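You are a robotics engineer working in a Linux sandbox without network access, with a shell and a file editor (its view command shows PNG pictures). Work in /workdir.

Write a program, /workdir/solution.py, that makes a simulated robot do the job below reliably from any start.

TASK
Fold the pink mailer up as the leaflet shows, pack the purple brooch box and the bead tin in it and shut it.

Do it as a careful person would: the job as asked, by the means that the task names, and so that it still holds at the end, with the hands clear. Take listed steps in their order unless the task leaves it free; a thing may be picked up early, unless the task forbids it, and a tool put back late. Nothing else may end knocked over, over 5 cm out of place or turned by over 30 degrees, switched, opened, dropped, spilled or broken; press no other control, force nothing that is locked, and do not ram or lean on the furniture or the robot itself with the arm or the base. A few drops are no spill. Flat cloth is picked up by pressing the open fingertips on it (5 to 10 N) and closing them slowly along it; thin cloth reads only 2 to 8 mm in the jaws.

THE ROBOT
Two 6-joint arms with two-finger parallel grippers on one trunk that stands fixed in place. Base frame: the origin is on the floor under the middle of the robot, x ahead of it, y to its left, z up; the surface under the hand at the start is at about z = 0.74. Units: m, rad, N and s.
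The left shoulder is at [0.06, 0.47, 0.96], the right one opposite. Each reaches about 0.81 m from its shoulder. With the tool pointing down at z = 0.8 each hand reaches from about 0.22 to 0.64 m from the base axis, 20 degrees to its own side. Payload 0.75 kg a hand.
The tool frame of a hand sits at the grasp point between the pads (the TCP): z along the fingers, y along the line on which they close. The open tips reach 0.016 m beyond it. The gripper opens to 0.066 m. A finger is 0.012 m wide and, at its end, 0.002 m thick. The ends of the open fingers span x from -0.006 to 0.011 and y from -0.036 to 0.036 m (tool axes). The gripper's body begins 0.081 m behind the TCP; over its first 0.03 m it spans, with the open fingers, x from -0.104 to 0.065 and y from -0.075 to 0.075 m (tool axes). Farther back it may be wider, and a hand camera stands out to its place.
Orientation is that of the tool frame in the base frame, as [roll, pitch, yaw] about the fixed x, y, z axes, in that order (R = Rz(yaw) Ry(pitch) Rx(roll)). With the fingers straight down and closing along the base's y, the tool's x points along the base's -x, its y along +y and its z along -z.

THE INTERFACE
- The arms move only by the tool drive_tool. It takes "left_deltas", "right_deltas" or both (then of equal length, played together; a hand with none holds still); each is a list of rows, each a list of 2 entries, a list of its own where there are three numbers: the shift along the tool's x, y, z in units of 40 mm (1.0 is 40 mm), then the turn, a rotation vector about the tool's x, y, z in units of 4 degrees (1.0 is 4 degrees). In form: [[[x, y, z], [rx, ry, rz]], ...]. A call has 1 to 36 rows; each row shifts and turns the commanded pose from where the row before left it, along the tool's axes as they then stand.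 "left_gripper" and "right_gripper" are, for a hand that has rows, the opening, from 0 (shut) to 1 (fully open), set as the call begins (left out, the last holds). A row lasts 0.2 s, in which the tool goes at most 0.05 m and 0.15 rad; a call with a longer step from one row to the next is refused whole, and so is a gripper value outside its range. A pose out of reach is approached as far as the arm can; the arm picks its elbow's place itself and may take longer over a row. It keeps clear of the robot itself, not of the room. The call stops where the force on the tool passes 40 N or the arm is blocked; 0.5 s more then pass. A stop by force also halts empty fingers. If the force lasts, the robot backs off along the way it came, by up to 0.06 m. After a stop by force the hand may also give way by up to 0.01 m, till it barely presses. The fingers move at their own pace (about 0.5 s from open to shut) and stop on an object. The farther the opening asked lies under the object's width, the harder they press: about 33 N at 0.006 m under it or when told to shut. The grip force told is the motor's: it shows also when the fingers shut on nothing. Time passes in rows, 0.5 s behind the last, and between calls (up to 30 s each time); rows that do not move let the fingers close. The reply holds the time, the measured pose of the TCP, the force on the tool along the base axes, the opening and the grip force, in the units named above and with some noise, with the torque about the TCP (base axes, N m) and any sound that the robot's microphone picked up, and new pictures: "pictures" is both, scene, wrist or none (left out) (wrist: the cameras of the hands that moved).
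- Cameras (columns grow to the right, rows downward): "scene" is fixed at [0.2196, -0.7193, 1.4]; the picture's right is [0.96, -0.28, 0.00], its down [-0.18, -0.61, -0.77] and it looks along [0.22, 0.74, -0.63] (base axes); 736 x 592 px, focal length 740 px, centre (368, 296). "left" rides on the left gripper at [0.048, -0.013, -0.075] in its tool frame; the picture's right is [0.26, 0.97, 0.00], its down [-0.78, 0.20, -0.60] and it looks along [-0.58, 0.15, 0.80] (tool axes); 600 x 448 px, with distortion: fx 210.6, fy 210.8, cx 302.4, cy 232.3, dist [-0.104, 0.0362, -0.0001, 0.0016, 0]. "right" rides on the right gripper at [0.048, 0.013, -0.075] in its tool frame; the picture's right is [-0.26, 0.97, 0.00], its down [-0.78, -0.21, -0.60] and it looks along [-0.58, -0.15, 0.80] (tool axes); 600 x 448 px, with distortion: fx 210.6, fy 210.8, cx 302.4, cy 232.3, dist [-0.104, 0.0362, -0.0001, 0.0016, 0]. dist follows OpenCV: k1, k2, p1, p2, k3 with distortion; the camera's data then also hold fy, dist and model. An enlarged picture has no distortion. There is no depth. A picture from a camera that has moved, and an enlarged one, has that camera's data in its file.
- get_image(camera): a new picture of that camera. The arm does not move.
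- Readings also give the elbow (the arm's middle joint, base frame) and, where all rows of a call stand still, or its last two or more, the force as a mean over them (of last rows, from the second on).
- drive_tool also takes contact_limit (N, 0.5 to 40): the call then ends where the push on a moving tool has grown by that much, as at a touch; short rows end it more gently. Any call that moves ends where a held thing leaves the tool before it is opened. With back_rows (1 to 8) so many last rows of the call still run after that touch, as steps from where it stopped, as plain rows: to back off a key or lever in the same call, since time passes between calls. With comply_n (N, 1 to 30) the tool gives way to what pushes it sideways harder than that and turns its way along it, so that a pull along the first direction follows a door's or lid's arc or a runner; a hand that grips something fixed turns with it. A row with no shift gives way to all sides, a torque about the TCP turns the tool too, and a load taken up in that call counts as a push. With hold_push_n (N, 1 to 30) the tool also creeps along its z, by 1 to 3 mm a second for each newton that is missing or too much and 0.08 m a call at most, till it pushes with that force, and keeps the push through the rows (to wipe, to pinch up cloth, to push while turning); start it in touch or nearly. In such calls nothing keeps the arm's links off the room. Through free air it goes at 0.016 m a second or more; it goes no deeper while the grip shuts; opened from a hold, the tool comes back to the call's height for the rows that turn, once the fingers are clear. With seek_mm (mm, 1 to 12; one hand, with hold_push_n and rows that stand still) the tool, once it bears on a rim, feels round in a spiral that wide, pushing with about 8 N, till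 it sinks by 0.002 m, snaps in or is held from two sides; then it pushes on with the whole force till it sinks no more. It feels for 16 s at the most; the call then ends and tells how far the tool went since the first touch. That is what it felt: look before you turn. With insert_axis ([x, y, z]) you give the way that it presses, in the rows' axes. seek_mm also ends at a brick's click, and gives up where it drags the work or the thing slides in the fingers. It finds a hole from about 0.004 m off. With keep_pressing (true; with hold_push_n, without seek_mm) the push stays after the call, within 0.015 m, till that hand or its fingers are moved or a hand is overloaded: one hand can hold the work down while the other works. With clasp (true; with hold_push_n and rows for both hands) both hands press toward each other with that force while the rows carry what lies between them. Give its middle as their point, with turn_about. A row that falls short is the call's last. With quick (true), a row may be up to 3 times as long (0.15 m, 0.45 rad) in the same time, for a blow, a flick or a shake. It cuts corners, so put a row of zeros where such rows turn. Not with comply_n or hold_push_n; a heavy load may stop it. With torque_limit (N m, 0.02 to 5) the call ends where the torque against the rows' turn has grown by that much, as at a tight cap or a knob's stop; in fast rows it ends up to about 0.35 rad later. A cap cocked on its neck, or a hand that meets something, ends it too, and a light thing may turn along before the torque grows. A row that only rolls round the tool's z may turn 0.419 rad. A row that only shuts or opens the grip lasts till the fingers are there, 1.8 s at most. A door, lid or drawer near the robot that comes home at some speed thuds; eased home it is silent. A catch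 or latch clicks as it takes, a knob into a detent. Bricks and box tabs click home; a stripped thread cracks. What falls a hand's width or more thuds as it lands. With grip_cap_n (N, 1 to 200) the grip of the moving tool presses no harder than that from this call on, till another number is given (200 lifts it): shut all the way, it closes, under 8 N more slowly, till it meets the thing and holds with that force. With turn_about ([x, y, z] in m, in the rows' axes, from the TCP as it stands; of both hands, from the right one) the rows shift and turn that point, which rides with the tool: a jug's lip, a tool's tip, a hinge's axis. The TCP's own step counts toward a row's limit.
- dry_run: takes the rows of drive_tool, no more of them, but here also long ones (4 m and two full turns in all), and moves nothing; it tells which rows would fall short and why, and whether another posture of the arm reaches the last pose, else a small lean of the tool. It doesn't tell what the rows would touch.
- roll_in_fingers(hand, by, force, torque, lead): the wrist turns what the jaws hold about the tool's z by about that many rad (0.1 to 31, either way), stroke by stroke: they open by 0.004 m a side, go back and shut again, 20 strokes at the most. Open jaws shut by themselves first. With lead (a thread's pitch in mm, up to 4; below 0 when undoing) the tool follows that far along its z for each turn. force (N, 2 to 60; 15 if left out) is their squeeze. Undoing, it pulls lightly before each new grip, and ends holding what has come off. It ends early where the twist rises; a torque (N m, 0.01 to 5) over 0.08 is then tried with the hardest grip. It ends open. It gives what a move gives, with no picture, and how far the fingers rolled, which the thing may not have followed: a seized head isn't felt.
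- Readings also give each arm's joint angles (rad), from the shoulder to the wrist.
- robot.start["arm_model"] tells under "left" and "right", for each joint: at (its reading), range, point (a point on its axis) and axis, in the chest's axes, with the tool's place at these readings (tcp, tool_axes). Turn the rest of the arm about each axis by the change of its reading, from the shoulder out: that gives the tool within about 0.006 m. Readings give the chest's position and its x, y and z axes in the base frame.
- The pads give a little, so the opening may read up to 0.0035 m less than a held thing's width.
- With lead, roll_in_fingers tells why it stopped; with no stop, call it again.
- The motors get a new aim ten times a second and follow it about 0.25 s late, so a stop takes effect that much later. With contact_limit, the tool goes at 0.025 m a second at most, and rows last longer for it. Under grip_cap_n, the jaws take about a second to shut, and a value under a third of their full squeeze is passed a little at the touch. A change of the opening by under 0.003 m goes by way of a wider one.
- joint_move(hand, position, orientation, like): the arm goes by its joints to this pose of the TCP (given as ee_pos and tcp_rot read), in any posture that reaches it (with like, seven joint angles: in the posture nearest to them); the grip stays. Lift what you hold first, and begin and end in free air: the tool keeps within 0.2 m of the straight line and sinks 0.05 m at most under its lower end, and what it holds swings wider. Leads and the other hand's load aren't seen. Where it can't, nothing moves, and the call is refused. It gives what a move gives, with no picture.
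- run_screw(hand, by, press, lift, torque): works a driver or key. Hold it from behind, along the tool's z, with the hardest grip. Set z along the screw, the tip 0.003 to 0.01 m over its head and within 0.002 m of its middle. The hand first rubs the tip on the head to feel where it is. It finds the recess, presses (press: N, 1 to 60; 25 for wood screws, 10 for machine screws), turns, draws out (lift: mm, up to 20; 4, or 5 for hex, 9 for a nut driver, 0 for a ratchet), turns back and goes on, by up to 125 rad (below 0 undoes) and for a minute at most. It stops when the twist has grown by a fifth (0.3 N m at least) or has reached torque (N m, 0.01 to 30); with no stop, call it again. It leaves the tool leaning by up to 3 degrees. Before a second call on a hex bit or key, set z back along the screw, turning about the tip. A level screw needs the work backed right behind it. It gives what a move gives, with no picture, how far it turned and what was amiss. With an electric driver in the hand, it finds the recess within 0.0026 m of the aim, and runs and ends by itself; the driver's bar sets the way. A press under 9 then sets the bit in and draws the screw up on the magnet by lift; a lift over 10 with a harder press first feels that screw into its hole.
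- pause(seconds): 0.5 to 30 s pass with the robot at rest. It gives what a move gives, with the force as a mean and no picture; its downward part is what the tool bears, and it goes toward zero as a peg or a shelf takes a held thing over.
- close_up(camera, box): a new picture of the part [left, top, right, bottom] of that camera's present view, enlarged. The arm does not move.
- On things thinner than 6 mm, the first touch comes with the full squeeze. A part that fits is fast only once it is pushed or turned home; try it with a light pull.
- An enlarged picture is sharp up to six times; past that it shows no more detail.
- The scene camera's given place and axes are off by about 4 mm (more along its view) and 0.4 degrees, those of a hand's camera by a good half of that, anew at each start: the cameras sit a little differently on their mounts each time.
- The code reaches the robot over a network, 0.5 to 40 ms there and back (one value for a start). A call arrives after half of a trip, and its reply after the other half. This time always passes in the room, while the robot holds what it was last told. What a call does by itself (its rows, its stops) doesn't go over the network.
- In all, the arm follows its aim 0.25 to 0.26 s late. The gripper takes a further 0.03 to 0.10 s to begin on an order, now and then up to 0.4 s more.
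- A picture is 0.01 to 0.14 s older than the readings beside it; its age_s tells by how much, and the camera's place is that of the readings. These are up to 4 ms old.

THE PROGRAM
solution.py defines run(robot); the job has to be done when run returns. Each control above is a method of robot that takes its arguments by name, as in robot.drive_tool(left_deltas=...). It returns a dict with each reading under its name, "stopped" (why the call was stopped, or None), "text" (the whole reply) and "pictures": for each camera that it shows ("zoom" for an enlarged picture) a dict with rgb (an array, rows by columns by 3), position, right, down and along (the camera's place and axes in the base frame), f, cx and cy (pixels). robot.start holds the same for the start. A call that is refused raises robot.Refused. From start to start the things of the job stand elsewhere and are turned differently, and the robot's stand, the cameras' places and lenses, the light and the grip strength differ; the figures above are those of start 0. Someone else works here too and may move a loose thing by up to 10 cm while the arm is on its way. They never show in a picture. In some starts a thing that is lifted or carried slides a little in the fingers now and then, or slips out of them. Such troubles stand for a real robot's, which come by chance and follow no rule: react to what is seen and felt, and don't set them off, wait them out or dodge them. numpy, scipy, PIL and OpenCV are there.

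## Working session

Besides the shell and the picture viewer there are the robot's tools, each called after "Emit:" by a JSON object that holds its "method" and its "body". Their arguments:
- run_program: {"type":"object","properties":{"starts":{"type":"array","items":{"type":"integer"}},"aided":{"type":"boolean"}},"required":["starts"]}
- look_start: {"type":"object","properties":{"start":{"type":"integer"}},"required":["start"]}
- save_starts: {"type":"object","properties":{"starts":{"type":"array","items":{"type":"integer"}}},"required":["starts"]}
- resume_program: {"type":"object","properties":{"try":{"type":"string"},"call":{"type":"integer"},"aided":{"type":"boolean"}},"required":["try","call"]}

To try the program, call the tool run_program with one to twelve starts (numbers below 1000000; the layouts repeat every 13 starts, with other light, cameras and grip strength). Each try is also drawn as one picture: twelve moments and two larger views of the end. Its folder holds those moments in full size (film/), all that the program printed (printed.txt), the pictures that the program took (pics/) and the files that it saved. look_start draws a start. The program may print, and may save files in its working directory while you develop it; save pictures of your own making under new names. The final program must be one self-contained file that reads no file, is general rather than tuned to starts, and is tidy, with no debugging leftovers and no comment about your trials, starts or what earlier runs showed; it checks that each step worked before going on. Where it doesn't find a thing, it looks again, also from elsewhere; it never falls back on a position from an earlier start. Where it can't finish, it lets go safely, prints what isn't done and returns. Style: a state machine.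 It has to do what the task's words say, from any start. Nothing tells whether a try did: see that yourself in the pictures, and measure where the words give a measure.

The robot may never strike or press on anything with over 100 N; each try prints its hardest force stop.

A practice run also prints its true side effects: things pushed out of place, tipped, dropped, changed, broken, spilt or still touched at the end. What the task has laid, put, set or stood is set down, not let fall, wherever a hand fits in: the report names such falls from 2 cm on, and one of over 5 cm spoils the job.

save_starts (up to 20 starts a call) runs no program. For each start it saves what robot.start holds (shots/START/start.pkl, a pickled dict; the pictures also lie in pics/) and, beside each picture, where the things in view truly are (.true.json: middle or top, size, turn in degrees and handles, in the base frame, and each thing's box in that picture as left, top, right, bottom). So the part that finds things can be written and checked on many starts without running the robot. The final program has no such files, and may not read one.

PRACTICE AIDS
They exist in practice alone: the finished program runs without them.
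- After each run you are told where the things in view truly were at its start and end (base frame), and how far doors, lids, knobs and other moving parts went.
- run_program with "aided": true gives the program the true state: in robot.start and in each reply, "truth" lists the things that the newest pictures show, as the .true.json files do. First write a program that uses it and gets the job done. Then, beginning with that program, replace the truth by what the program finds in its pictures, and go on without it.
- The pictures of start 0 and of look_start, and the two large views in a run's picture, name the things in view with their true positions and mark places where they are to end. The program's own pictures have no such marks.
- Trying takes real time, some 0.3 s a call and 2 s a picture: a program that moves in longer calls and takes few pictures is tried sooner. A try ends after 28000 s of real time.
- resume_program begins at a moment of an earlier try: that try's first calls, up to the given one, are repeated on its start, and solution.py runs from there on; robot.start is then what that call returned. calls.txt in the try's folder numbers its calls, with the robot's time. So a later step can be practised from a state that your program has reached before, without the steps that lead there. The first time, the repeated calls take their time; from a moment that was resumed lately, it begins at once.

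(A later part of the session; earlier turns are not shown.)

```bash
cd /workdir; cp -r src src_1310; cat src/p0_head.py src/p1_arms.py src/p2_mailer.py
```

```text
"""Fold the pink mailer, pack the brooch box and the bead tin in it, and shut it.

Lengths are in mm and angles in degrees, joint angles apart. Work on the mailer is planned in its
own frame: the origin is on the table under the middle of its floor, u runs to the robot's right,
v toward the lid and z up.
"""
from collections import Counter
from enum import Enum

import cv2
import numpy as np
from scipy.ndimage import gaussian_filter1d
from scipy.spatial import cKDTree
from scipy.spatial.transform import Rotation

U, V, Z = np.eye(3)
LEFT, RIGHT = -1, 1
SIDES = (LEFT, RIGHT)
NAME = {LEFT: "left", RIGHT: "right"}
TABLE = 740.0


class Trouble(Exception):
    """A step cannot be carried out."""


class Slip(Trouble):
    """What the jaws held has left them."""


# ---------------------------------------------------------------- geometry

def sin(degrees):
    return np.sin(np.radians(degrees))


def cos(degrees):
    return np.cos(np.radians(degrees))


def unit(vector):
    return np.asarray(vector, float) / np.linalg.norm(vector)


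def wrap(degrees, period=360):
    return (degrees + period / 2) % period - period / 2


def turn(axis, degrees):
    x, y, z = axis
    cross = np.array([[0, -z, y], [z, 0, -x], [-y, x, 0]])
    return np.eye(3) + sin(degrees) * cross + (1 - cos(degrees)) * cross @ cross


def place(point=(0, 0, 0), axes=np.eye(3)):
    pose = np.eye(4)
    pose[:3, :3], pose[:3, 3] = axes, point
    return pose


def about(point, axis, degrees):
    axes = turn(axis, degrees)
    return place(point - axes @ point, axes)


def nudge(change):
    """The pose for a shift and a rotation vector."""
    return place(change[:3], Rotation.from_rotvec(change[3:], degrees=True).as_matrix())


def apply(pose, points):
    return np.asarray(points, float) @ pose[:3, :3].T + pose[:3, 3]


def inverse(pose):
    return place(-pose[:3, :3].T @ pose[:3, 3], pose[:3, :3].T)


def rotation_vector(axes):
    return Rotation.from_matrix(axes).as_rotvec(degrees=True)


def gap(a, b):
    """The distance and the angle between two poses."""
    angle = np.arccos(np.clip((np.sum(a[:3, :3] * b[:3, :3]) - 1) / 2, -1, 1))
    return np.linalg.norm(a[:3, 3] - b[:3, 3]), np.degrees(angle)


def blend(a, b, share):
    swing = nudge(np.r_[0, 0, 0, share * rotation_vector(a[:3, :3].T @ b[:3, :3])])
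    return place(a[:3, 3] + share * (b[:3, 3] - a[:3, 3]), a[:3, :3] @ swing[:3, :3])


def on_table(x, y, yaw):
    return place((x, y, TABLE), turn(Z, yaw))


def coordinates(frame):
    return frame[0, 3], frame[1, 3], np.degrees(np.arctan2(frame[1, 0], frame[0, 0]))


def block(low, high, spacing=16):
    """Points that fill a box."""
    ranges = [np.linspace(a, b, int(np.ceil((b - a) / spacing)) + 1) for a, b in zip(low, high)]
    return np.stack(np.meshgrid(*ranges), -1).reshape(-1, len(low))


# ---------------------------------------------------------------- arms

JOINTS = [0, 1, 3, 4, 5, 6]
JOINT_STIFFNESS = np.array([70, 280, 250, 78, 45, 12.0])    # N m / rad
FRICTION = np.array([0.11, 0.1, 0.29, 0.14, 0.19, 0.15])    # degrees by which a joint trails its aim
LOAD_FRICTION = np.array([0, 0.14, 0.03, 0.26, 0, 0])       # the same for each 100 mm of lever of the hand's weight
SAG = np.array([0, 0.22, 0.17, 0.5, 0.38, 0])               # degrees for each 100 mm of that lever
USUAL_JOINTS = np.radians([40, 25, 90, 20, 60, 0])
OPEN = 66.0
TIP = np.array([2.0, 0.0, 16.0])                            # between the fingertips, tool frame
HULL = np.vstack([block((-4, -35, -15), (8, 35, 16)), block((-18, -52, -55), (20, 52, -20)),
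                  block((-20, -72, -105), (20, 72, -70)), block((25, -25, -112), (65, 25, -78)),
                  block((-115, -24, -148), (-25, 24, -98), 24), block((-25, -25, -215), (25, 25, -105), 25)])


def tool(back, camera):
    """Tool axes for a hand whose wrist lies toward `back` and whose camera is toward `camera`."""
    z = -unit(back)
    x = unit(camera - z * (z @ camera))
    return np.c_[x, np.cross(z, x), z]


def finger(axes, toward, opening=OPEN):
    """The tip of the finger that stands toward a direction, in the tool frame."""
    return TIP + np.sign(axes[:, 1] @ toward) * opening / 2 * V


def at(point, axes, tip=TIP):
    return place(np.subtract(point, axes @ tip), axes)


class Hand:
    """One arm: its kinematics, its calibration and the aim that its motors have."""

    def __init__(self, side, start):
        self.name = NAME[side]
        model = start["arm_model"][self.name]
        chest = np.array(start["chest position"])
        self.zero = np.array(model["at"])[JOINTS]
        self.limits = np.array(model["range"])[JOINTS]
        self.points = 1000 * (np.array(model["point"])[JOINTS] + chest)
        self.axes = np.array([unit(model["axis"][j]) for j in JOINTS])
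        u, _, vt = np.linalg.svd(np.array(model["tool_axes"]).T)
        self.home = place(1000 * (model["tcp"] + chest), u @ vt)
        self.offsets = np.zeros(6)
        self.shift = np.zeros(3)
        self.mount = np.zeros(6)
        self.restart(start)

    def restart(self, reading):
        """At the start and after a stop, the motors aim so that the arm rests where it is."""
        self.joints = self.joints_read(reading)
        self.drift, self.bend, self.push = np.zeros(6), np.zeros(6), np.zeros(3)
        self.aim_at(self.joints, self.push)

    def chain(self, joints):
        """The tool's pose and the Jacobian at these joint angles."""
        axes, origin, points, directions = np.eye(3), np.zeros(3), [], []
        for point, axis, angle in zip(self.points, self.axes, np.degrees(joints - self.zero)):
            points.append(axes @ point + origin)
            directions.append(axes @ axis)
            swing = turn(axis, angle)
            origin, axes = origin + axes @ (point - swing @ point), axes @ swing
        pose = place(origin, axes) @ self.home
        return pose, np.c_[np.cross(directions, pose[:3, 3] - np.array(points)), directions].T

    def invert(self, pose, joints):
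        scale = np.array([1e-3, 1e-3, 1e-3, 1, 1, 1])
        for _ in range(40):
            now, jacobian = self.chain(joints)
            swing = np.radians(rotation_vector(pose[:3, :3] @ now[:3, :3].T))
            error, jacobian = scale * np.r_[pose[:3, 3] - now[:3, 3], swing], scale[:, None] * jacobian
            if np.abs(error).max() < 1e-5:
                return joints
            step = np.linalg.solve(jacobian.T @ jacobian + 1e-6 * np.eye(6), jacobian.T @ error)
            joints = joints + step * min(1, 0.4 / np.abs(step).max())
        raise Trouble(f"the {self.name} hand cannot reach its place")

    def pose_read(self, reading):
        axes = Rotation.from_euler("xyz", reading[self.name + "_tcp_rot"]).as_matrix()
        return place(1000 * np.array(reading[self.name + "_ee_pos"]), axes)

    def joints_read(self, reading):
        return self.invert(self.pose_read(reading), np.array(reading[self.name + "_joint angles"])[JOINTS])

    def pose(self, joints):
        """Where the tool truly is when the joints read so."""
        return place(self.shift) @ self.chain(joints + self.offsets)[0]

    def solve(self, pose, near):
        joints = self.invert(place(-self.shift) @ pose, near + self.offsets) - self.offsets
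        if np.any(joints < self.limits[:, 0]) or np.any(joints > self.limits[:, 1]):
            raise Trouble(f"the {self.name} arm cannot take the joint angles {np.degrees(joints).round()}")
        return joints

    def posture(self, pose):
        """The joints for a pose, with the wrist bent its usual way."""
        joints = self.invert(pose, USUAL_JOINTS)
        if joints[4] < 0:
            joints = joints * (1, 1, 1, 1, -1, 1) + (0, 0, 0, np.pi, 0, np.pi)
        return self.solve(pose, wrap(joints, 2 * np.pi))

    def between(self, start, end):
        """Joint angles on the straight way between two postures, a row apart."""
        count = 1
        while True:
            track = np.linspace(start, end, count + 1)
            poses = [self.pose(joints) for joints in track]
            size = max(np.max(np.divide(gap(a, b), (35, 7))) for a, b in zip(poses, poses[1:]))
            if size <= 1:
                return list(track[1:])
            count = int(count * size) + 1

    def routes(self, pose, detours):
        """Joint tracks to a pose: the straight one first, then ones that step aside at either end or both."""
        start, end = self.joints, self.posture(pose)
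        yield [start] + self.between(start, end)
        for detour in detours:
            for ends in (start,), (end,), (start, end):
                try:
                    stops = [start] + [self.solve(place(detour) @ self.pose(joints), joints) for joints in ends] + [end]
                except Trouble:
                    continue
                yield [start] + [joints for leg in zip(stops, stops[1:]) for joints in self.between(*leg)]

    def room(self, joints, obstacles):
        """The hand's distance from the obstacles, the table and the robot's stand."""
        x, y, z = apply(self.pose(joints), HULL).T
        stand = np.hypot(np.maximum(x - 174, 0), np.maximum(z - TABLE - 95, 0))
        return min(obstacles.query(np.c_[x, y, z], distance_upper_bound=40)[0].min(), z.min() - TABLE, stand.min())

    def freedom(self, joints):
        """The degrees to the nearest joint limit or to a straight wrist."""
        return np.degrees(min(np.abs(joints[:, None] - self.limits).min(), abs(joints[4])))

    def aim_at(self, joints, force):
        """The pose to command for these joints: ahead of them by sag, friction and the wanted push."""
        pose, jacobian = self.chain(joints)
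        bend = jacobian.T @ np.r_[force, np.cross(pose[:3, :3] @ TIP, force)] / 1000 / JOINT_STIFFNESS
        self.drift = np.clip(self.drift + np.degrees(joints + bend - self.joints - self.bend) / 0.15, -1, 1)
        self.joints, self.bend = joints, bend
        levers = (jacobian[2] + np.cross(jacobian[3:].T, -120 * pose[:3, 2])[:, 2]) / 100
        ahead = SAG * levers + (FRICTION + LOAD_FRICTION * np.abs(levers)) * self.drift
        self.aim = self.chain(joints + bend + np.radians(ahead))[0]
        return self.aim


def divide(legs, step, swing):
    """Cuts legs, a pair of poses a hand, into equally many pieces and gives the pose after each."""
    count = max(1, int(np.ceil(np.max(np.array([gap(*leg) for leg in legs.values()]) / (step, swing)) - 0.01)))
    return {side: [blend(*leg, k / count) for k in range(1, count + 1)] for side, leg in legs.items()}


def row(start, end):
    step = inverse(start) @ end
    return [(step[:3, 3] / 40).tolist(), (rotation_vector(step[:3, :3]) / 4).tolist()]


class Arms:
    """Moves both hands. Poses and pushes are given in `frame`, in dicts by side."""

    def __init__(self, robot):
        self.robot = robot
        self.reading = robot.start
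        self.hands = {side: Hand(side, robot.start) for side in SIDES}
        self.frame = np.eye(4)
        self.aligned = False
        self.clicks = 0

    def note_down(self, reading):
        self.reading = reading
        self.clicks += reading["text"].count("click")

    def wanted(self, side):
        hand = self.hands[side]
        return inverse(self.frame) @ hand.pose(hand.joints)

    def reached(self, side):
        hand = self.hands[side]
        return inverse(self.frame) @ hand.pose(hand.joints_read(self.reading))

    def width(self, side):
        return 1000 * self.reading[NAME[side] + "_width"]

    def felt(self, side):
        return np.linalg.norm(self.reading[NAME[side] + "_contact_force"])

    def move(self, paths, step=20, swing=7, **options):
        """Goes in straight lines from pose to pose, at most `step` mm and `swing` degrees a row."""
        paths = {side: path if isinstance(path, list) else [path] for side, path in paths.items()}
        tracks = {side: [self.hands[side].joints] for side in paths}
        for index in range(max(map(len, paths.values()))):
            legs = {side: (self.hands[side].pose(tracks[side][-1]), self.frame @ path[min(index, len(path) - 1)])
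                    for side, path in paths.items()}
            for side, poses in divide(legs, step, swing).items():
                for pose in poses:
                    tracks[side].append(self.hands[side].solve(pose, tracks[side][-1]))
        self.play({side: track[1:] for side, track in tracks.items()}, **options)

    def travel(self, poses, obstacles, **options):
        """Goes by the joints through free air, making a detour where obstacles are near the way."""
        tracks = {}
        for side, pose in poses.items():
            hand, other = self.hands[side], self.hands[-side]
            others = [other.pose(other.joints)] if -side not in poses else [self.frame @ poses[-side]]
            tree = cKDTree(np.vstack([obstacles] + [apply(pose, HULL) for pose in others]))
            tracks[side], best = None, -np.inf
            for track in hand.routes(self.frame @ pose, [self.frame[:3, :3] @ way * size for size in (50, 110)
                                                         for way in (Z, (side, -0.3, 0.5), (side / 2, -1, 0.3))]):
                room = np.array([hand.room(joints, tree) for joints in track])
                tips = np.array([apply(hand.pose(joints), TIP) for joints in track])
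                needed = [room[end] + 0.15 * np.linalg.norm(tips - tips[end], axis=1) for end in (0, -1)]
                spare = np.min(room - np.minimum(np.min(needed, 0), 25))
                if spare > best + 2:
                    tracks[side], best = track[1:], spare
                if spare > -2:
                    break
        self.play(tracks, **options)

    def play(self, tracks, push=None, grip=None, stay=0, **options):
        """Sends joint tracks; a push lasts till another is given."""
        aims = {side: [self.hands[side].aim] for side in tracks}
        length = max(map(len, tracks.values())) + stay
        before = {side: self.hands[side].push for side in tracks}
        for side, force in (push or {}).items():
            self.hands[side].push = self.frame[:3, :3] @ force
        for index in range(length):
            share, legs = min(1, (index + 1) / min(3, length)), {}
            for side, track in tracks.items():
                hand = self.hands[side]
                force = before[side] + share * (hand.push - before[side])
                legs[side] = aims[side][-1], hand.aim_at(track[min(index, len(track) - 1)], force)
            for side, poses in divide(legs, 48, 8.3).items():
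                aims[side] += poses
        rows = {side: [row(*leg) for leg in zip(poses, poses[1:])] for side, poses in aims.items()}
        options.update({NAME[side] + "_gripper": opening / OPEN for side, opening in (grip or {}).items()})
        for first in range(0, max(map(len, rows.values())), 36):
            deltas = {NAME[side] + "_deltas": rows[side][first:first + 36] for side in rows}
            try:
                self.note_down(self.robot.drive_tool(**deltas, **options))
                stopped = self.reading["stopped"] or "out of reach" in self.reading["text"] and "a pose is out of reach"
            except self.robot.Refused as refusal:
                stopped = str(refusal)
            if stopped:
                for side in rows:
                    self.hands[side].restart(self.reading)
                self.aligned = False
                raise (Slip if "left the tool" in stopped else Trouble)(stopped)

    def align(self):
        """Rows are steps from the commanded pose, which no reading tells: this sets it to a known one."""
        if self.aligned:
            return
        self.aligned = True
        for hand in self.hands.values():
            hand.restart(self.reading)
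            try:
                self.note_down(self.robot.joint_move(
                    hand=hand.name, position=(hand.aim[:3, 3] / 1000).tolist(),
                    orientation=Rotation.from_matrix(hand.aim[:3, :3]).as_euler("xyz").tolist(),
                    like=list(self.reading[hand.name + "_joint angles"])))
            except self.robot.Refused as refusal:
                print(f"The {hand.name} arm keeps its aim: {refusal}")

    def wait(self, seconds):
        self.note_down(self.robot.pause(seconds=seconds))


# ---------------------------------------------------------------- the mailer

CARD = 2.8
HALF_WIDTH, HALF_DEPTH, WALL = 98.3, 61.5, 61.0
EAR_ROOT, EAR_TIP = 95.0, 153.0
TOP_ROOT, INNER_ROOT, INNER_TIP = 159.3, 166.2, 226.2
LID_ROOT, TUCK_ROOT, TUCK_TIP = 122.7, 241.8, 297.3
WING_ROOT, WING_TIP = 86.5, 139.5


def mirrored(half):
    return half + [(-u, v) for u, v in half[::-1]]


def panels():
    """Each panel's parent, a point of its crease, the way it lies from there, and its outline."""
    table = {
        "floor": (None, (0, 0), V, mirrored([(HALF_WIDTH, -HALF_DEPTH), (HALF_WIDTH, HALF_DEPTH)])),
        "front": ("floor", (0, -HALF_DEPTH), -V,
                  mirrored([(4, -113), (9, -117), (11, -122.5), (EAR_ROOT, -122.5), (EAR_ROOT, -HALF_DEPTH)])),
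        "back": ("floor", (0, HALF_DEPTH), V, mirrored([(EAR_ROOT, HALF_DEPTH), (EAR_ROOT, LID_ROOT)])),
        "lid": ("back", (0, LID_ROOT), V, mirrored([(WING_ROOT, LID_ROOT), (WING_ROOT, TUCK_ROOT)])),
        "tuck": ("lid", (0, TUCK_ROOT), V,
                 mirrored([(82.8, TUCK_ROOT), (83, 274.5), (81.4, 283), (76.5, 290.6), (69.3, 296), (61, TUCK_TIP)])),
    }
    ear = [(EAR_ROOT, 64), (EAR_TIP, 68.6), (EAR_TIP, 104.6), (128, 118.3), (EAR_ROOT, 120.5)]
    halves = {
        "wing": ("lid", WING_ROOT, [(WING_ROOT, 124.5), (96, 126.3), (104.6, 130.8), (113.4, 138), (122, 147.8),
                                    (130.9, 161.2), (WING_TIP, 175), (WING_TIP, 218), (WING_ROOT, 235.8)]),
        "back ear": ("back", EAR_ROOT, ear),
        "front ear": ("front", EAR_ROOT, [(u, -v) for u, v in ear]),
        "outer": ("floor", HALF_WIDTH, [(HALF_WIDTH, -63), (TOP_ROOT, -63), (TOP_ROOT, 63), (HALF_WIDTH, 63)]),
        "top": ("outer", TOP_ROOT, [(TOP_ROOT, -59), (INNER_ROOT, -58.7), (INNER_ROOT, 58.7), (TOP_ROOT, 59)]),
        "inner": ("top", INNER_ROOT, [(INNER_ROOT, -58.7), (INNER_TIP, -55.9), (INNER_TIP, 55.9), (INNER_ROOT, 58.7)]),
    }
    for side in SIDES:
        for name, (parent, root, outline) in halves.items():
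            table[name, side] = ((parent, side) if parent in halves else parent, (side * root, 0), side * U,
                                 [(side * u, v) for u, v in outline])
    return table


PANELS = panels()
CREASES = [name for name in PANELS if name != "floor"]


def filling(outline, spacing):
    """Points in the middle of the card that fill a panel."""
    outline = np.array(outline, np.float32)
    points = block(outline.min(0), outline.max(0), spacing)
    inside = [cv2.pointPolygonTest(outline, point, True) > -1 for point in points.tolist()]
    return np.c_[points[inside], np.full(sum(inside), CARD / 2)]


FILLING = {name: filling(outline, 9) for name, (_, _, _, outline) in PANELS.items()}


def folded(angles):
    """The pose of each panel in the mailer's frame; a panel's own frame is that of the flat blank."""
    poses = {}
    for name, (parent, root, way, _) in PANELS.items():
        if parent is None:
            poses[name] = np.eye(4)
        else:
            poses[name] = poses[parent] @ about(np.r_[root, CARD / 2], np.cross(way, Z), angles.get(name, 0))
    return poses
```

```bash
cd /workdir; cat src/p4_moves.py src/p5_looks.py
```

```text
# ---------------------------------------------------------------- ways of handling card

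NO_PUSH = np.zeros(3)


def leaning(side, lean, toward_lid=0):
    """The direction from fingertips to wrist, leaning outward and turned toward the lid."""
    return np.array([side * sin(lean) * cos(toward_lid), sin(lean) * sin(toward_lid), cos(lean)])


def sweep(start, end, step=15):
    return np.linspace(start, end, int(np.ceil(abs(end - start) / step)) + 1)[1:]


class Folder:
    """The moves that the steps of the job are made of."""

    def __init__(self, robot):
        self.arms = Arms(robot)
        self.angles = {name: 0.0 for name in CREASES}

    def tip(self, side, tip=TIP):
        return apply(self.arms.reached(side), tip)

    def card(self):
        return np.vstack([apply(pose, FILLING[name]) for name, pose in standing(self.arms.frame, self.angles).items()])

    def travel(self, poses, **options):
        self.arms.travel(poses, self.card(), **options)

    def shift(self, side, by, **options):
        return self.arms.move({side: place(by) @ self.arms.wanted(side)}, **options)

    def rise(self, *sides, height=90):
        """Lets go of any push and takes the fingertips straight up."""
        poses = {side: self.arms.wanted(side) for side in sides}
        paths = {side: place(Z * max(0, height - apply(pose, TIP)[2])) @ pose for side, pose in poses.items()}
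        self.arms.move(paths, step=30, push={side: NO_PUSH for side in sides})

    def land(self, side, spot, axes, level, tip=TIP):
        """Comes down on a surface at about this level and tells where it was met."""
        self.arms.move({side: at((*spot, level + 7), axes, tip)}, push={side: NO_PUSH})
        self.arms.move({side: at((*spot, level - 1), axes, tip)}, step=4, push={side: -3 * Z}, stay=1)
        return self.tip(side, tip)[2]

    def hold(self, side, spot, back, force=16, entry=(0, 0, 75), level=CARD + 2.5, camera=Z):
        """Pins the mailer to the table with the fingertips."""
        axes = tool(back, camera)
        self.travel({side: at(np.r_[spot, level] + entry, axes)}, grip={side: 0})
        met = self.land(side, spot, axes, level)
        if met > level + 5:
            raise Trouble("the fingers meet something above the place to hold")
        self.arms.move({side: at((*spot, met), axes)}, push={side: -force * Z}, stay=2)

    def let_go(self, side, by=(0, 0, 80)):
        self.shift(side, 8 * Z, push={side: NO_PUSH})
        self.shift(side, by)

    def work(self, side, path, push, bracing=1.0, **options):
        """Moves one hand against the card while the other, which holds the mailer, braces against its push."""
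        arms, path = self.arms, path if isinstance(path, list) else [path]
        held, brace = arms.wanted(-side), np.r_[-bracing * push[:2], arms.hands[-side].push[2]]
        for _ in range(4):
            try:
                return arms.move({side: path, -side: held}, push={side: push, -side: brace}, **options)
            except Slip:
                path = path[np.argmin([gap(pose, arms.reached(side))[0] for pose in path]):]
        raise Trouble("the card keeps slipping from the fingers")

    def insist(self, side, ways, rounds, most=16):
        """Keeps a hand at its place along some directions, against the card's spring, while a crease gives."""
        arms = self.arms
        for _ in range(rounds):
            off = self.tip(side) - apply(arms.wanted(side), TIP)
            push = arms.frame[:3, :3].T @ arms.hands[side].push - 0.3 * sum(way * (way @ off) for way in ways)
            arms.move({side: arms.wanted(side)}, push={side: push * min(1, most / np.linalg.norm(push))}, stay=2)

    def clamp(self, *sides):
        """Shuts the jaws on a single layer of card."""
        self.arms.move({side: self.arms.wanted(side) for side in sides}, grip={side: 0 for side in sides}, stay=3)
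        if not all(1.1 < self.arms.width(side) < 5 for side in sides):
            raise Trouble("the card is not between the jaws")

    def scoop(self, side, root, way, length, axes, depth=15):
        """Slides the lower finger along the table under a raised edge; gives the poses that carry it round the crease."""
        tip = finger(axes, way)

        def on_arc(angle, radius=length - depth):
            return at(root + radius * (way * cos(angle) + Z * sin(angle)) + level * cos(angle) * Z, axes, tip)

        outside = root + way * (length + 9)
        self.travel({side: at(outside + 7 * way + 50 * Z, axes, tip)}, grip={side: OPEN})
        level = self.land(side, outside[:2], axes, 2.5, tip) + 4
        self.work(side, [on_arc(0, length + 7), on_arc(0)], NO_PUSH, step=6)
        return on_arc
# ---------------------------------------------------------------- looking

# Viewpoints of the right hand: fingertips, way to the wrist, way to the camera. The left hand mirrors them.
SURVEY = [((125, -40, 190), (0.35, -0.35, 1), V), ((150, 40, 110), leaning(1, 45), V),
          ((150, 100, 90), leaning(1, 40, -12), U), ((150, 130, 110), leaning(1, 25, 20), U),
          ((120, 140, 120), leaning(1, 20, 30), -V), ((150, 20, 100), leaning(1, 48, -12), -V),
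          ((130, 20, 130), leaning(1, 12, -50), -V), ((160, 0, 120), leaning(1, 20, -40), U),
          ((270, -20, 190), (0.2, -0.2, 1), V + U)]
LOOKS = [[((190, 8, 185), (0.45, 0, 1), U), ((140, -105, 200), (0.15, -0.6, 1), 0.3 * U - V)],
         [((230, -40, 200), (0.45, -0.2, 1), U - 0.5 * V), ((125, -75, 230), (0.35, -0.45, 1), V)],
         [((220, 25, 260), (0.4, 0, 1), U), ((190, -90, 290), (0.2, -0.4, 1), 0.6 * U - V)]]
SEARCHES = [((320, -30, 220), (0.1, -0.35, 1), -V), ((280, -40, 240), (0.35, -0.45, 1), V + 1.2 * U),
            ((420, 30, 250), (0.1, -0.1, 1), -V), ((150, -60, 250), (0.35, -0.45, 1), V)]


class Watcher(Folder):
    """Keeps track of the mailer and of the things to pack."""

    def __init__(self, robot):
        super().__init__(robot)
        self.cameras = {side: Camera(NAME[side], robot.start, hand) for side, hand in self.arms.hands.items()}
        self.scene = Camera("scene", robot.start)
        self.views = [View(camera, robot.start["pictures"][camera.name]) for camera in (self.scene, *self.cameras.values())]
        self.whole_scene = self.views[0]
        self.places = {}

    def view(self, camera):
        return View(camera, self.arms.robot.get_image(camera=camera.name)["pictures"][camera.name])

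    def close_view(self):
        """The part of the scene that the mailer can fill, enlarged."""
        room = np.vstack([block((-250, -140, 0), (250, 310, 0), 500), block((-150, -20, 300), (150, 160, 300), 500)])
        pixels = np.clip(self.whole_scene.project(apply(self.arms.frame, room)), 0, self.whole_scene.size)
        box = np.r_[pixels.min(0), pixels.max(0)].astype(int).tolist()
        if min(box[2] - box[0], box[3] - box[1]) < 60:
            return self.view(self.scene)
        return View(self.scene, self.arms.robot.close_up(camera="scene", box=box)["pictures"]["zoom"])

    def views_from(self, frame, viewpoint):
        """Takes both hands to a viewpoint that is given in `frame`, and a picture with each."""
        poses = {}
        for side in SIDES:
            tip, back, camera = np.multiply(viewpoint, (side, 1, 1))
            poses[side] = inverse(self.arms.frame) @ frame @ at(tip, tool(back, camera))
        self.travel(poses, grip={side: OPEN for side in SIDES}, stay=2)
        return [self.view(camera) for camera in self.cameras.values()]

    def survey(self):
        """Finds the flat blank, views it from many sides and calibrates arms and cameras on it."""
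        self.arms.align()
        for side, hand in self.arms.hands.items():
            hand.offsets, hand.shift, self.cameras[side].error = np.zeros(6), np.zeros(3), np.zeros(6)
        self.arms.frame = search_place(self.views, on_table(340, 50, -90), {}, 220, 60, 20)
        x, y, _ = coordinates(self.arms.frame)
        frame = on_table(np.clip(x, 290, 340), np.clip(y / 3, -35, 35), -90)
        views = [view for viewpoint in SURVEY for view in self.views_from(frame, viewpoint)]
        self.views = [self.view(self.scene)] + views[-4:]
        views.append(self.close_view())
        frame = search_place(views[::3], self.arms.frame, {}, 30, 10, 8)
        self.arms.frame, shares = calibrate([self.scene, *self.cameras.values()], views, frame)
        self.note(f'survey {np.round(shares, 2).tolist()}', False)
        if np.sort(shares)[2] < 0.55:
            raise Trouble("the views of the blank do not agree")
        for thing in THINGS:
            self.find(thing)

    def locked(self, side):
        return self.angles["outer", side] > 78 and self.angles["top", side] + self.angles["inner", side] > 135

    def look(self):
        """Measures the mailer's place and all its creases; where they aren't found, again from elsewhere."""
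        loose = [side for side in SIDES if not self.locked(side)]
        parts = ["back", "front"] * (len(loose) == 2) + ["lid", "tuck"]
        parts += [(name, side) for name in ["outer"] * bool(loose) + ["wing"] for side in SIDES]
        parts += [(name, side) for name in ("back ear", "front ear") for side in loose]
        self.arms.align()
        for viewpoints in LOOKS:
            x, y, yaw = coordinates(self.arms.frame)
            frame = on_table(np.clip(x, 340, 440), np.clip(y / 2, -50, 50), np.clip(yaw, -98, -82))
            self.views = [view for viewpoint in viewpoints for view in self.views_from(frame, viewpoint)]
            self.views.append(self.close_view())
            fits = []
            for distance, swing, step in (0, 0, 8), (40, 12, 8), (140, 40, 14):
                frame = search_place(self.views, self.arms.frame, self.angles, distance, swing, step)
                fits.append(fit_mailer(self.views, frame, self.angles, parts))
                if fits[-1][2] > 0.82:
                    break
            frame, angles, share = max(fits, key=lambda fit: fit[2])
            self.fitted(frame, angles, [fit[2] for fit in fits])
            if share > 0.4:
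                self.arms.frame, self.angles = frame, angles
                for side in filter(self.locked, SIDES):
                    self.angles.update({**flap(side, 90, 180), ("back ear", side): 90, ("front ear", side): 90})
            if share > 0.7:
                return
        raise Trouble("the mailer is not to be seen as it should be")

    def sighted(self, thing):
        """Whether the last views show a thing; its pose is noted."""
        pose, score = search_thing(self.views, thing, (150, -560), (640, 640), 3)
        if score > 0.42:
            self.places[thing] = pose
        return score > 0.42

    def find(self, thing):
        """A thing's pose, from the last views or else from new ones."""
        viewpoints = iter(SEARCHES)
        while not self.sighted(thing):
            viewpoint = next(viewpoints, None)
            if viewpoint is None:
                raise Trouble(f"the {thing} is not to be seen")
            self.views = self.views_from(on_table(330, 0, -90), viewpoint) + [self.view(self.scene)]
        return self.places[thing]
```

```bash
cd /workdir; cat src/p6_steps.py
```

```text
# ---------------------------------------------------------------- the steps of the job

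EAR_IN = 66
HOVER = 110
SLOTS = {"brooch box": (-29, -4), "bead tin": (33, -4)}
GRIP = at((0, -6, 6), tool((0, -0.2, 1), V))    # across a thing whose length lies along y


class Job(Watcher):

    def __init__(self, robot):
        super().__init__(robot)
        self.load = None
        self.started, self.ears_folded, self.set_in = set(), set(), set()

    def slide_to(self, goal, force=9):
        """Drags the mailer under both hands; it trails a little."""
        arms = self.arms
        spots = [(195, 0), (195, 40)] + ([(135, 90), (120, 198)] if self.angles["back"] < 10 else [])
        for side in SIDES:
            spot = max(np.multiply(spots, (side, 1)), key=lambda spot: min(280, apply(arms.frame, (*spot, 0))[0]))
            if self.angles["outer", side] < 15:
                self.hold(side, spot, leaning(side, 8, 20), force)
            else:
                self.hold(side, (side * 20, -20), leaning(side, 21), force)
        start, held = arms.frame, {side: arms.wanted(side) for side in SIDES}
        paths = {side: [inverse(start) @ blend(start, goal, share) @ held[side] for share in sweep(0, 1.12, 0.25)]
                 for side in SIDES}
        push = {side: force * (0.55 * unit(paths[side][-1][:3, 3] - held[side][:3, 3]) - Z) for side in SIDES}
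        arms.move(paths, step=7, swing=2, push=push, stay=1)
        arms.frame = goal
        self.note('slid')
        self.rise(*SIDES)

    @staticmethod
    def on_wing(side, wall, lid, wing, depth=18):
        pose = folded({"back": wall, "lid": lid, ("wing", side): wing})["wing", side]
        return pose @ at((side * (WING_ROOT + depth), 198, CARD / 2), tool((side * cos(10), sin(10), 0), V))

    def take_wing(self, side, *shape):
        """Gets the jaws round a wing of the raised lid."""
        self.travel({side: self.on_wing(side, *shape, 95)}, grip={side: 50})
        self.arms.move({side: self.on_wing(side, *shape)})
        self.clamp(side)

    def pry_lid(self, top=32, force=11):
        """Lifts the flat lid by the friction of a fingertip on a wing's far edge, till it keeps some of the bend."""
        edge, way = np.array([-112, 227.2, 0]), unit((-0.318, 0.948, 0))
        axes = tool(way * sin(8) + leaning(LEFT, 14, -18), -np.cross(way, Z))
        tip = finger(axes, way)

        def on_arc(angle, out=0):
            return at(apply(folded({"back": angle})["back"], edge + out * way + level * Z), axes, tip)

        self.travel({LEFT: at(edge + 7 * way + 45 * Z, axes, tip)}, grip={LEFT: OPEN})
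        level = self.land(LEFT, (edge + 7 * way)[:2], axes, 1.5, tip) - 0.3
        self.work(LEFT, on_arc(0, -1), -9 * way - 5.5 * Z, bracing=0.5, step=2, stay=2)
        self.note(f'edge {(self.tip(LEFT, tip) - edge) @ way:.1f}')
        for start, end in (0, top / 2), (top / 2, top):
            push = -force * turn(U, (start + end) / 2 - 4) @ way
            self.work(LEFT, [on_arc(angle) for angle in sweep(start, end, 8)], push, bracing=0.55, step=9)
        self.note(f'arc {gap(self.arms.reached(LEFT), on_arc(top))[0]:.1f}')
        self.arms.wait(2)
        self.work(LEFT, on_arc(top - 8, 14), NO_PUSH, step=10)
        self.shift(LEFT, (-85, -25, 0))
        self.angles["back"] = top / 2

    def start_crease(self, side, name, spot, top):
        """Pins a flat panel and tips the rest of the mailer up about its crease, till the panel keeps some of the bend."""
        arms, (_, root, way, _) = self.arms, PANELS[name]
        self.hold(side, spot, leaning(side, 34, -6), 21, entry=(side * 25, 0, 45))
        self.take_wing(-side, self.angles["back"], self.angles["lid"], self.angles["wing", -side])
        held = arms.wanted(-side)

        def tip_over(start, end, push):
            path = [about(np.r_[root, 0], np.cross(Z, way), angle) @ held for angle in sweep(start, end, 6)]
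            arms.move({-side: path}, step=14, push={-side: push})

        tip_over(0, top, 2.5 * Z)
        self.note('tipped')
        arms.wait(2)
        tip_over(top, top / 2, NO_PUSH)
        self.let_go(side, (side * 70, -15, 45))
        tip_over(top / 2, 0, NO_PUSH)
        arms.move({-side: held}, grip={-side: 40}, stay=2)
        arms.move({-side: held @ place(-70 * Z)})
        self.angles[name] = top / 2.5
        self.started.add(name)

    def raise_back(self, top=158):
        """Swings the lid over by its wing and presses the back wall so far that it stands upright when let go."""
        arms = self.arms

        def swung(wall):
            lid = np.interp(wall, (60, 110, 145, 165), (0, -15, -18, -26))
            return self.on_wing(LEFT, wall, lid, np.interp(wall, (0, 80, 120, 150), (36, 8, 0, -15)))

        def on_wall(wall):
            return at(apply(folded({"back": wall})["back"], (30, HALF_DEPTH + 50, 0)), tool(leaning(RIGHT, 18, 25), Z))

        def swing(start, end, push):
            arms.move({LEFT: [swung(wall) for wall in sweep(start, end, 10)]}, step=12, push={LEFT: push})

        wall = self.angles["back"]
        self.hold(RIGHT, (-14, -26), leaning(RIGHT, 24), 21, entry=(0, 0, 25))
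        if wall > 24:
            self.take_wing(LEFT, wall, self.angles["lid"], max(self.angles["wing", LEFT], 36 - 0.45 * wall))
        else:
            if wall < 8:
                self.pry_lid()
            self.scoop(LEFT, np.array([-WING_ROOT, 198, 0]), -U, WING_TIP - WING_ROOT, tool(leaning(LEFT, 48), V))
            self.note('under')
            arms.move({LEFT: swung(wall := 48)}, step=9)
            self.clamp(LEFT)
        self.note('gripped')
        swing(min(wall, 59), 60, -2 * V + Z)
        swing(60, 108, -3 * V - Z)
        arms.move({LEFT: swung(110)}, push={LEFT: -3 * V - 5 * Z}, stay=2)
        self.rise(RIGHT, height=12)
        self.note('free')
        self.shift(RIGHT, (220, -15, 90))
        swing(110, 148, -2 * V - 5 * Z)
        self.note('over')
        arms.move({RIGHT: [place((170, 15, 70)) @ on_wall(130), place((0, 8, 25)) @ on_wall(130)]}, step=30)
        arms.move({RIGHT: [on_wall(140), on_wall(150), on_wall(top)], LEFT: [swung(148), swung(150), swung(top)]}, step=8,
                  push={RIGHT: -5 * Z, LEFT: -2 * Z})
        self.note('top')
        self.insist(RIGHT, [V, Z], 7)
        self.note('top')
        arms.move({RIGHT: place((0, 8, 25)) @ on_wall(130), LEFT: swung(148)}, push={RIGHT: NO_PUSH, LEFT: -2 * V - 3 * Z})
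        self.shift(RIGHT, (190, 10, 45), step=30)
        swing(148, 95, NO_PUSH)
        ahead = on_table(424, 20, -95)
        arms.move({LEFT: inverse(arms.frame) @ ahead @ swung(95)}, step=14, swing=2)
        arms.frame = ahead
        arms.move({LEFT: swung(95)}, grip={LEFT: 40}, stay=2)
        arms.move({LEFT: self.on_wing(LEFT, 95, -10, 5, 85)})
        self.angles.update({"back": 85, "lid": 0, ("wing", LEFT): 5, ("back ear", LEFT): -14, ("back ear", RIGHT): -14})

    def start_front(self):
        self.start_crease(RIGHT, "front", (45, -82), 42)

    def start_flap(self, side):
        self.start_crease(side, ("outer", side), (side * 143, -20), 30)

    def raise_front(self, top=141):
        """Carries the front wall round on a finger, so far that it stands upright when let go."""
        root, length = np.array([36, -HALF_DEPTH, 0]), 60.3
        self.started.discard("front")
        self.hold(RIGHT, (86, 14), leaning(RIGHT, 42, 0), 21, entry=(45, -20, 50))
        on_arc = self.scoop(LEFT, root, -V, length, tool(leaning(LEFT, 33, -62), -U), depth=10)
        self.note('under')
        self.work(LEFT, [on_arc(angle) for angle in sweep(0, 60, 10)], 2 * Z + 2 * V, step=7)
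        self.note('60')
        self.work(LEFT, [on_arc(angle) for angle in sweep(60, 110)], 4.5 * V, step=8)
        self.note('110')
        self.work(LEFT, [on_arc(angle) for angle in sweep(110, top, 10)], 3 * V - 5 * Z, step=8)
        self.note('top')
        self.insist(LEFT, [Z], 7)
        self.note('top')
        self.work(LEFT, [on_arc(angle) for angle in sweep(top, 70)], NO_PUSH, step=10)
        self.angles.update({"front": 88, ("front ear", LEFT): -15, ("front ear", RIGHT): -15})
        self.rise(LEFT, height=90)
        self.let_go(RIGHT, (45, -20, 45))

    def fold_ear(self, side, end, top=142):
        """Pushes an ear of the front (end -1) or back wall round its upright crease."""
        arms, name = self.arms, ("front ear" if end < 0 else "back ear", side)
        wall = self.angles["front" if end < 0 else "back"]
        height = 22 if end < 0 else 17
        hinge = np.array([side * EAR_ROOT, end * (HALF_DEPTH + height / np.tan(np.radians(wall))), height])

        axes = tool(leaning(side, 52, -17), -V) if end > 0 else tool(leaning(side, 35), Z)

        def behind(angle, radius=43, off=5):
            way = side * cos(angle) * U - end * sin(angle) * V
            return at(hinge + radius * way + off * (side * sin(angle) * U + end * cos(angle) * V), axes)

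        first = min(self.angles[name], 0) - 10
        start = behind(first, off=22)
        self.travel({side: place(65 * Z + 55 * side * U) @ start}, grip={side: 0})
        arms.move({side: start})
        arms.move({side: [behind(angle) for angle in sweep(first, top)]}, step=10)
        self.note('top')
        arms.wait(4)
        arms.move({side: [behind(angle) for angle in sweep(top, 55, 30)]}, step=14)
        self.angles[name] = 80
        self.ears_folded.add(name)
        self.shift(side, (side * 70, 0, 65))

    def ear_out(self, name, side):
        return (name, side) not in self.ears_folded or self.angles[name, side] < EAR_IN

    def fold_ears(self, side):
        """The hand that pins the floor also keeps the front wall from being pushed over."""
        self.hold(-side, (-side * 20, -32), leaning(-side, 21), 19)
        for end, name in (1, "back ear"), (-1, "front ear"):
            if self.ear_out(name, side):
                self.fold_ear(side, end)
        self.rise(-side)

    @staticmethod
    def on_flap(side, outer, roll, panel, reach, v=-33):
        """A point on the outside of a side flap, `reach` from its pair of top creases."""
        top = np.interp(roll, (0, 80, 180), (0, 58, 66))
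        pose = folded({("outer", side): outer, ("top", side): top, ("inner", side): roll - top})[panel, side]
        return apply(pose, (side * (INNER_ROOT + reach if panel == "inner" else TOP_ROOT - reach), v, 0))

    def hold_floor(self, side):
        """Pins the floor with the hand that stands opposite a side wall."""
        self.hold(-side, (-side * 24, -6), leaning(-side, 15, -30), entry=(0, -12, 85), camera=V - 0.2 * side * U)

    def raise_flap(self, side):
        """Brings a side flap up with one finger, so that it stays standing."""
        way, root, length = side * U, np.array([side * HALF_WIDTH, -4, 0]), INNER_TIP - HALF_WIDTH
        axes = tool(leaning(side, 48) - 0.2 * V, -V)
        self.started.discard(("outer", side))
        self.hold_floor(side)
        self.scoop(side, root, way, length, axes, 19)
        self.note('under')
        path = [at(self.on_flap(side, outer, 10, "inner", 42, -4), axes, finger(axes, way)) for outer in sweep(0, 84)]
        self.work(side, path, -way, step=10)
        self.note('up')
        self.arms.wait(3)
        self.work(side, place(130 * way + 10 * Z) @ path[-1], NO_PUSH)
        self.angles.update(flap(side, 44, 8))
        self.let_go(-side, (0, -12, 85))

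    def roll_flap(self, side):
        """One hand pushes the flap over the ears; the other takes over, folds it down and pins the floor before it."""
        arms, way = self.arms, side * U

        def astride(u, z, lean, opening=33):
            axes = tool(leaning(side, lean) - 0.2 * V, -V)
            return at((side * u, -5, z), axes, finger(axes, way, opening))

        def inside(roll, reach=None):
            reach = reach or np.interp(roll, (90, 180), (50, 37))
            spot = self.on_flap(side, 90, roll, "inner", reach, -5) + 2 * (Z * sin(roll) + way * cos(roll))
            return at(spot, tool(leaning(-side, 38, -14), V - 0.2 * way))

        self.travel({side: astride(262, 22, 50, OPEN)}, grip={side: OPEN})
        self.work(side, [astride(u, z, 50, OPEN) for u, z in ((200, 20), (135, 28), (103, 42))], -2 * way, step=12)
        self.work(side, astride(102, 50, 46), -2 * way - 2 * Z, grip={side: 33}, stay=2)
        if self.angles["top", side] + self.angles["inner", side] > 55:
            self.work(side, astride(100, 43, 36), -way - 5 * Z, step=5, swing=4, stay=1)
        self.note('over')
        self.shift(-side, 40 * Z, push={-side: NO_PUSH})
        arms.move({-side: [place(-35 * way + 8 * Z) @ inside(45), inside(45)]})
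        self.work(-side, [inside(roll) for roll in sweep(45, 115)], 1.5 * way - 1.5 * Z, step=9)
        self.note('110')
        arms.move({side: astride(100, 46, 60), -side: inside(142)}, push={side: -3 * way, -side: 3 * way - Z}, step=8, swing=5)
        self.note('135')
        for _ in range(3):
            self.work(-side, [inside(roll) for roll in sweep(135, 172)], 5 * way + Z, step=6, stay=1)
            self.note('172')
            self.work(-side, [inside(160, 40), inside(160, 53)], way - Z, step=6)
            self.work(-side, inside(180, 53), 8 * way - Z, step=5, stay=3)
            self.note('low')
            if (self.tip(side) - self.tip(-side)) @ way < 7.5:
                break
        self.work(-side, inside(180, 62), 5 * way - 6 * Z, step=5, stay=1)
        self.work(-side, inside(180, 62), 2 * way - 16 * Z, stay=2)
        self.note('pinned')
        arms.move({side: astride(118, 58, 60)}, push={side: NO_PUSH})
        self.angles.update({**flap(side, 90, 180), ("back ear", side): 90, ("front ear", side): 90})

    def seat_flap(self, side, clicks):
        """Presses the tabs of a rolled side wall home with the flat of the shut fingers."""
        arms, spot = self.arms, (side * 87, -5)
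        axes = tool(leaning(side, 60) - 0.2 * V, -V)
        arms.move({side: at((side * 105, -5, 82), axes)}, grip={side: 0}, stay=2)
        level, force = self.land(side, spot, axes, 68), 10
        poses = {side: at((*spot, level - 1), axes), -side: place(10 * Z) @ arms.wanted(-side)}
        arms.move({side: poses[side]}, push={side: -force * Z}, stay=2)
        self.work(-side, poses[-side], 2 * side * U, step=5)
        for _ in range(12):
            arms.move(poses, push={side: -force * Z - 5 * side * U, -side: 7 * side * U - 4 * Z}, stay=4)
            if arms.clicks > clicks:
                break
            force = min(27, force + np.clip(0.5 * (35.5 - arms.felt(side)), 0, 4))
        self.note(f'force {force:.1f} felt {arms.felt(side):.0f} rounds {_}')
        arms.move(poses, push={side: -4 * Z, -side: NO_PUSH}, stay=2)
        arms.move({side: at((*spot, level + 8), axes)}, push={side: NO_PUSH})
        self.shift(side, (side * 70, 0, 35))

    def fold_side(self, side):
        clicks = self.arms.clicks
        self.hold_floor(side)
        self.roll_flap(side)
        self.seat_flap(side, clicks)
        self.shift(-side, (-side * 6, 0, 8), push={-side: NO_PUSH})
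        self.shift(-side, (-side * 55, -15, 80))

    def carry_to(self, goal):
        """Moves the mailer by a finished side wall."""
        arms, side = self.arms, RIGHT if self.locked(RIGHT) else LEFT
        pose = at((side * 95, -22, 44), tool(Z - 0.3 * V, -V))
        self.travel({side: place(50 * Z - 15 * V) @ pose}, grip={side: 40})
        arms.move({side: pose})
        arms.move({side: pose}, grip={side: 0}, stay=3)
        arms.move({side: inverse(arms.frame) @ goal @ pose}, step=8, swing=3, stay=1)
        arms.frame = goal
        arms.move({side: pose}, grip={side: 40}, stay=2)
        self.shift(side, 50 * Z - 15 * V)

    def move_to(self, station):
        if any(map(self.locked, SIDES)):
            self.carry_to(on_table(*station))
        else:
            self.slide_to(on_table(*station))

    def on_panel(self, name, changes, spot, back, camera):
        """A pose with the fingers in a panel's plane; spot and directions are those of the flat blank."""
        return folded({**self.angles, **changes})[name] @ at((*spot, CARD / 2), tool((*back, 0), np.r_[camera, 0]))

    def bend_wings(self, top=85, lean=32):
        """Takes both wings between the jaws and turns them forward."""
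        arms = self.arms

        def held(side, angle, out=0):
            back = np.array([side * sin(lean), cos(lean)])
            return self.on_panel(("wing", side), {("wing", side): angle}, (side * 121, 200) + out * back, back, (side, 0))

        first = {side: self.angles["wing", side] for side in SIDES}
        self.travel({side: held(side, first[side], 60) for side in SIDES}, grip={side: 44 for side in SIDES})
        arms.move({side: held(side, first[side]) for side in SIDES})
        self.clamp(*SIDES)
        arms.move({side: [held(side, angle) for angle in np.linspace(first[side], top, 7)] for side in SIDES}, swing=5)
        arms.wait(4)
        arms.move({side: [held(side, angle) for angle in sweep(top, 50)] for side in SIDES})
        self.angles.update({("wing", side): 45 for side in SIDES})
        arms.move({side: held(side, 50) for side in SIDES}, grip={side: 30 for side in SIDES}, stay=2)
        arms.move({side: held(side, 50, 55) for side in SIDES})

    def crease_wing(self, side):
        """Pinches a wing toward the lid, one finger behind the lid, so that it stays square."""
        lid, axes = folded(self.angles)["lid"], tool((side * sin(58), cos(58), 0), V)

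        def astride(u, ahead, behind):
            return lid @ at((side * u, 196, CARD / 2 + (ahead - behind) / 2), axes)

        def go(u, ahead, behind, push, **options):
            self.work(side, astride(u, ahead, behind), -side * push * U, grip={side: ahead + behind}, **options)

        self.hold(-side, (-side * 22, -12), unit((-side * 0.08, -0.2, 1)), camera=V, entry=(0, -17, 85))
        self.travel({side: astride(165, 28, 16)}, grip={side: 44})
        go(112, 28, 16, 0, step=12)
        go(88, 34, 10, 2.5, step=6)
        go(68, 31, 3, 3, step=6)
        go(54, 15, 2, 1.5, step=4, stay=2)
        self.note('pinched')
        self.arms.wait(3)
        go(68, 32, 10, 0, step=6)
        go(150, 32, 14, 0)
        self.angles["wing", side] = 88
        self.let_go(-side, (0, -20, 80))

    def hold_rim(self, side):
        """Pins the mailer by the top of a finished side wall, clear of the lid's way."""
        self.hold(side, (side * 92.5, -22), leaning(side, 48), 17, entry=(side * 25, 0, 35), level=66, camera=-V)

    def bend_tuck(self, side=RIGHT, top=92):
        """Takes the tuck flap between the jaws and turns it forward."""
        lean = np.interp(self.angles["lid"], (5, 35), (24, 85))
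        arms, back = self.arms, np.array([side * sin(lean), cos(lean)])

        def held(angle, out=0):
            return self.on_panel("tuck", {"tuck": angle}, (side * 36, 274) + out * back, back, (side, 0))

        first = self.angles["tuck"]
        self.hold_rim(-side)
        self.travel({side: place(side * 85 * U) @ held(first, 10)}, grip={side: 44})
        arms.move({side: held(first)})
        self.clamp(side)
        arms.move({side: [held(angle) for angle in sweep(first, top)]}, swing=5)
        arms.wait(3)
        arms.move({side: [held(angle) for angle in sweep(top, 52)]})
        self.angles["tuck"] = 50
        arms.move({side: held(52)}, grip={side: 30}, stay=2)
        arms.move({side: held(52, 55)})
        self.let_go(-side, (-side * 30, 0, 30))

    def best_way_round(self, side, pose):
        """Of a thing's two like poses, the one whose grip leaves the hand most room and freedom."""
        hand, obstacles = self.arms.hands[side], cKDTree(self.card())

        def merit(pose):
            try:
                postures = [hand.posture(place(height * Z) @ pose @ GRIP) for height in (25, HOVER)]
            except Trouble:
                return -np.inf
            return min(hand.room(postures[0], obstacles), *map(hand.freedom, postures))

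        return max(pose, pose @ place(axes=turn(Z, 180)), key=merit)

    def pick(self, thing):
        """Looks at a thing from straight above and lifts it a little; gives the hand's side."""
        arms, pose = self.arms, self.places[thing]
        for _ in range(4):
            side = RIGHT if pose[1, 3] < 0 else LEFT
            expected = self.best_way_round(side, pose)
            self.travel({side: place(HOVER * Z) @ inverse(arms.frame) @ expected @ GRIP}, grip={side: OPEN}, stay=1)
            above = self.views = [self.view(self.cameras[side])]
            middle = self.find(thing)[:2, 3]
            pose, score = search_thing(self.views, thing, middle - 8, middle + 8, 1)
            pose = min(pose, pose @ place(axes=turn(Z, 180)), key=lambda pose: gap(pose, expected)[1])
            self.note(f'hover {thing} {score:.2f}', pose)
            if self.views is above and max(gap(pose, expected)) < 14:
                break
        else:
            raise Trouble(f"the {thing} does not stay where it is seen")
        held = inverse(arms.frame) @ pose @ GRIP
        arms.move({side: [place(35 * Z) @ held, held]}, step=15, stay=1)
        arms.move({side: held}, grip={side: 0}, stay=4)
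        self.check_load(side, thing)
        self.load = side
        self.shift(side, 14 * Z, step=7)
        return side

    def check_load(self, side, thing):
        if abs(self.arms.width(side) - THINGS[thing][0] + 2) > 5:
            raise Slip(f"the {thing} is not square between the jaws")

    def set_down(self, side, pose):
        """Lowers what a hand holds the last few millimetres and opens the jaws a little."""
        arms = self.arms
        arms.move({side: place(-Z) @ pose}, step=4, push={side: -3 * Z}, stay=1)
        arms.move({side: place(-Z) @ pose}, grip={side: min(OPEN, arms.width(side) + 10)}, push={side: NO_PUSH}, stay=3)
        self.load = None

    def park(self, thing):
        """Sets a thing down beside the room that the folding needs."""
        side = self.pick(thing)
        card, hand = cKDTree(self.card()), self.arms.hands[side]
        spot = max(((400, -side * y, TABLE) for y in (395, 440, 490)), key=lambda spot: min(card.query(spot)[0], 105))
        start, end = self.arms.wanted(side), inverse(self.arms.frame) @ place(spot, turn(Z, 90)) @ GRIP
        track = hand.between(hand.joints, hand.posture(self.arms.frame @ place(14 * Z) @ end))
        poses = [inverse(self.arms.frame) @ hand.pose(joints) for joints in track]
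        self.arms.move({side: [place((start[2, 3] - pose[2, 3]) * Z) @ pose for pose in poses]}, step=25)
        self.check_load(side, thing)
        self.set_down(side, end)
        self.places[thing] = place(spot, turn(Z, 90))
        self.rise(side, height=70)

    def pack(self, thing):
        arms = self.arms
        side = self.pick(thing)
        end = place((*SLOTS[thing], CARD)) @ GRIP
        self.rise(side, height=45 if np.linalg.norm(self.tip(side)) > 260 else 96)
        self.travel({side: place((side * 150 - end[0, 3], -70, 90)) @ end})
        self.check_load(side, thing)
        arms.move({side: [place((0, -25, 85)) @ end, place((0, -6, 50)) @ end, place(8 * Z) @ end]}, step=18)
        self.check_load(side, thing)
        self.set_down(side, end)
        self.note('set')
        arms.move({side: [place((0, -6, 50)) @ end, place((0, -30, 95)) @ end]})
        self.set_in.add(thing)

    def shut_lid(self, side=RIGHT):
        """Pinches the corner of lid and tuck flap, leads the flap in behind the front wall and presses the lid down."""
        arms = self.arms

        def contacts(rise, tuck, back):
            self.angles.update({"back": back, "lid": 180 - back - rise, "tuck": tuck})
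            poses = folded(self.angles)
            return apply(poses["lid"], (side * 20, TUCK_ROOT - 35, 0)), apply(poses["tuck"], (side * 20, TUCK_ROOT + 36, 0))

        def pinching(rise, tuck, back=87):
            on_lid, on_tuck = contacts(rise, tuck, back)
            outward, lean = unit(np.cross(U, on_lid - on_tuck)), np.interp(rise, (35, 80), (10, 54))
            axes = tool(outward * cos(lean) + side * U * sin(lean), side * U)
            return at((on_lid + on_tuck) / 2, axes), min(OPEN, np.linalg.norm(on_lid - on_tuck)), outward

        def pressing(rise, tilt):
            axes = turn(U, tilt) @ tool(leaning(side, 10), side * U)
            return at(contacts(rise, 90, 87)[0], axes, finger(axes, V, width))

        rise, width = 180 - self.angles["back"] - self.angles["lid"], 46
        self.hold_rim(-side)
        if rise > 24 or self.angles["tuck"] < 70:
            pose, width, outward = pinching(rise, self.angles["tuck"], self.angles["back"])
            self.travel({side: place(18 * outward + 110 * side * U) @ pose}, grip={side: OPEN})
            arms.move({side: [place(14 * outward + 15 * side * U) @ pose, place(4 * outward) @ pose]}, step=14)
            against = 0
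            for stage, tuck in (82, 58), (70, 66), (58, 76), (48, 87), (41, 98), (37, 104), (34, 108), (26, 107), (20, 100):
                pose, width, outward = pinching(min(stage, rise), tuck)
                self.work(side, pose, against * V - 2.5 * outward, step=8, swing=5, grip={side: width}, stay=1)
                against = np.clip(against + 0.18 * (apply(pose, TIP) - self.tip(side))[1], -2, 5)
                self.note(f'{stage:.0f} {against:.1f}')
                if stage > 40 and self.tip(-side)[2] < WALL - 6:
                    raise Trouble("the holding hand has slipped off the wall")
            self.work(side, [pressing(17, 20), pressing(14, -8)], -3 * Z, step=6, swing=5)
        else:
            self.travel({side: pressing(rise + 20, -8)}, grip={side: width})
        self.note('turned')
        self.work(side, pressing(0, -8), -7 * Z, step=5, stay=2)
        self.note('down')
        arms.wait(8)
        self.rise(side, height=130)
        self.note('free')
        self.let_go(-side, (-side * 30, 0, 60))
```

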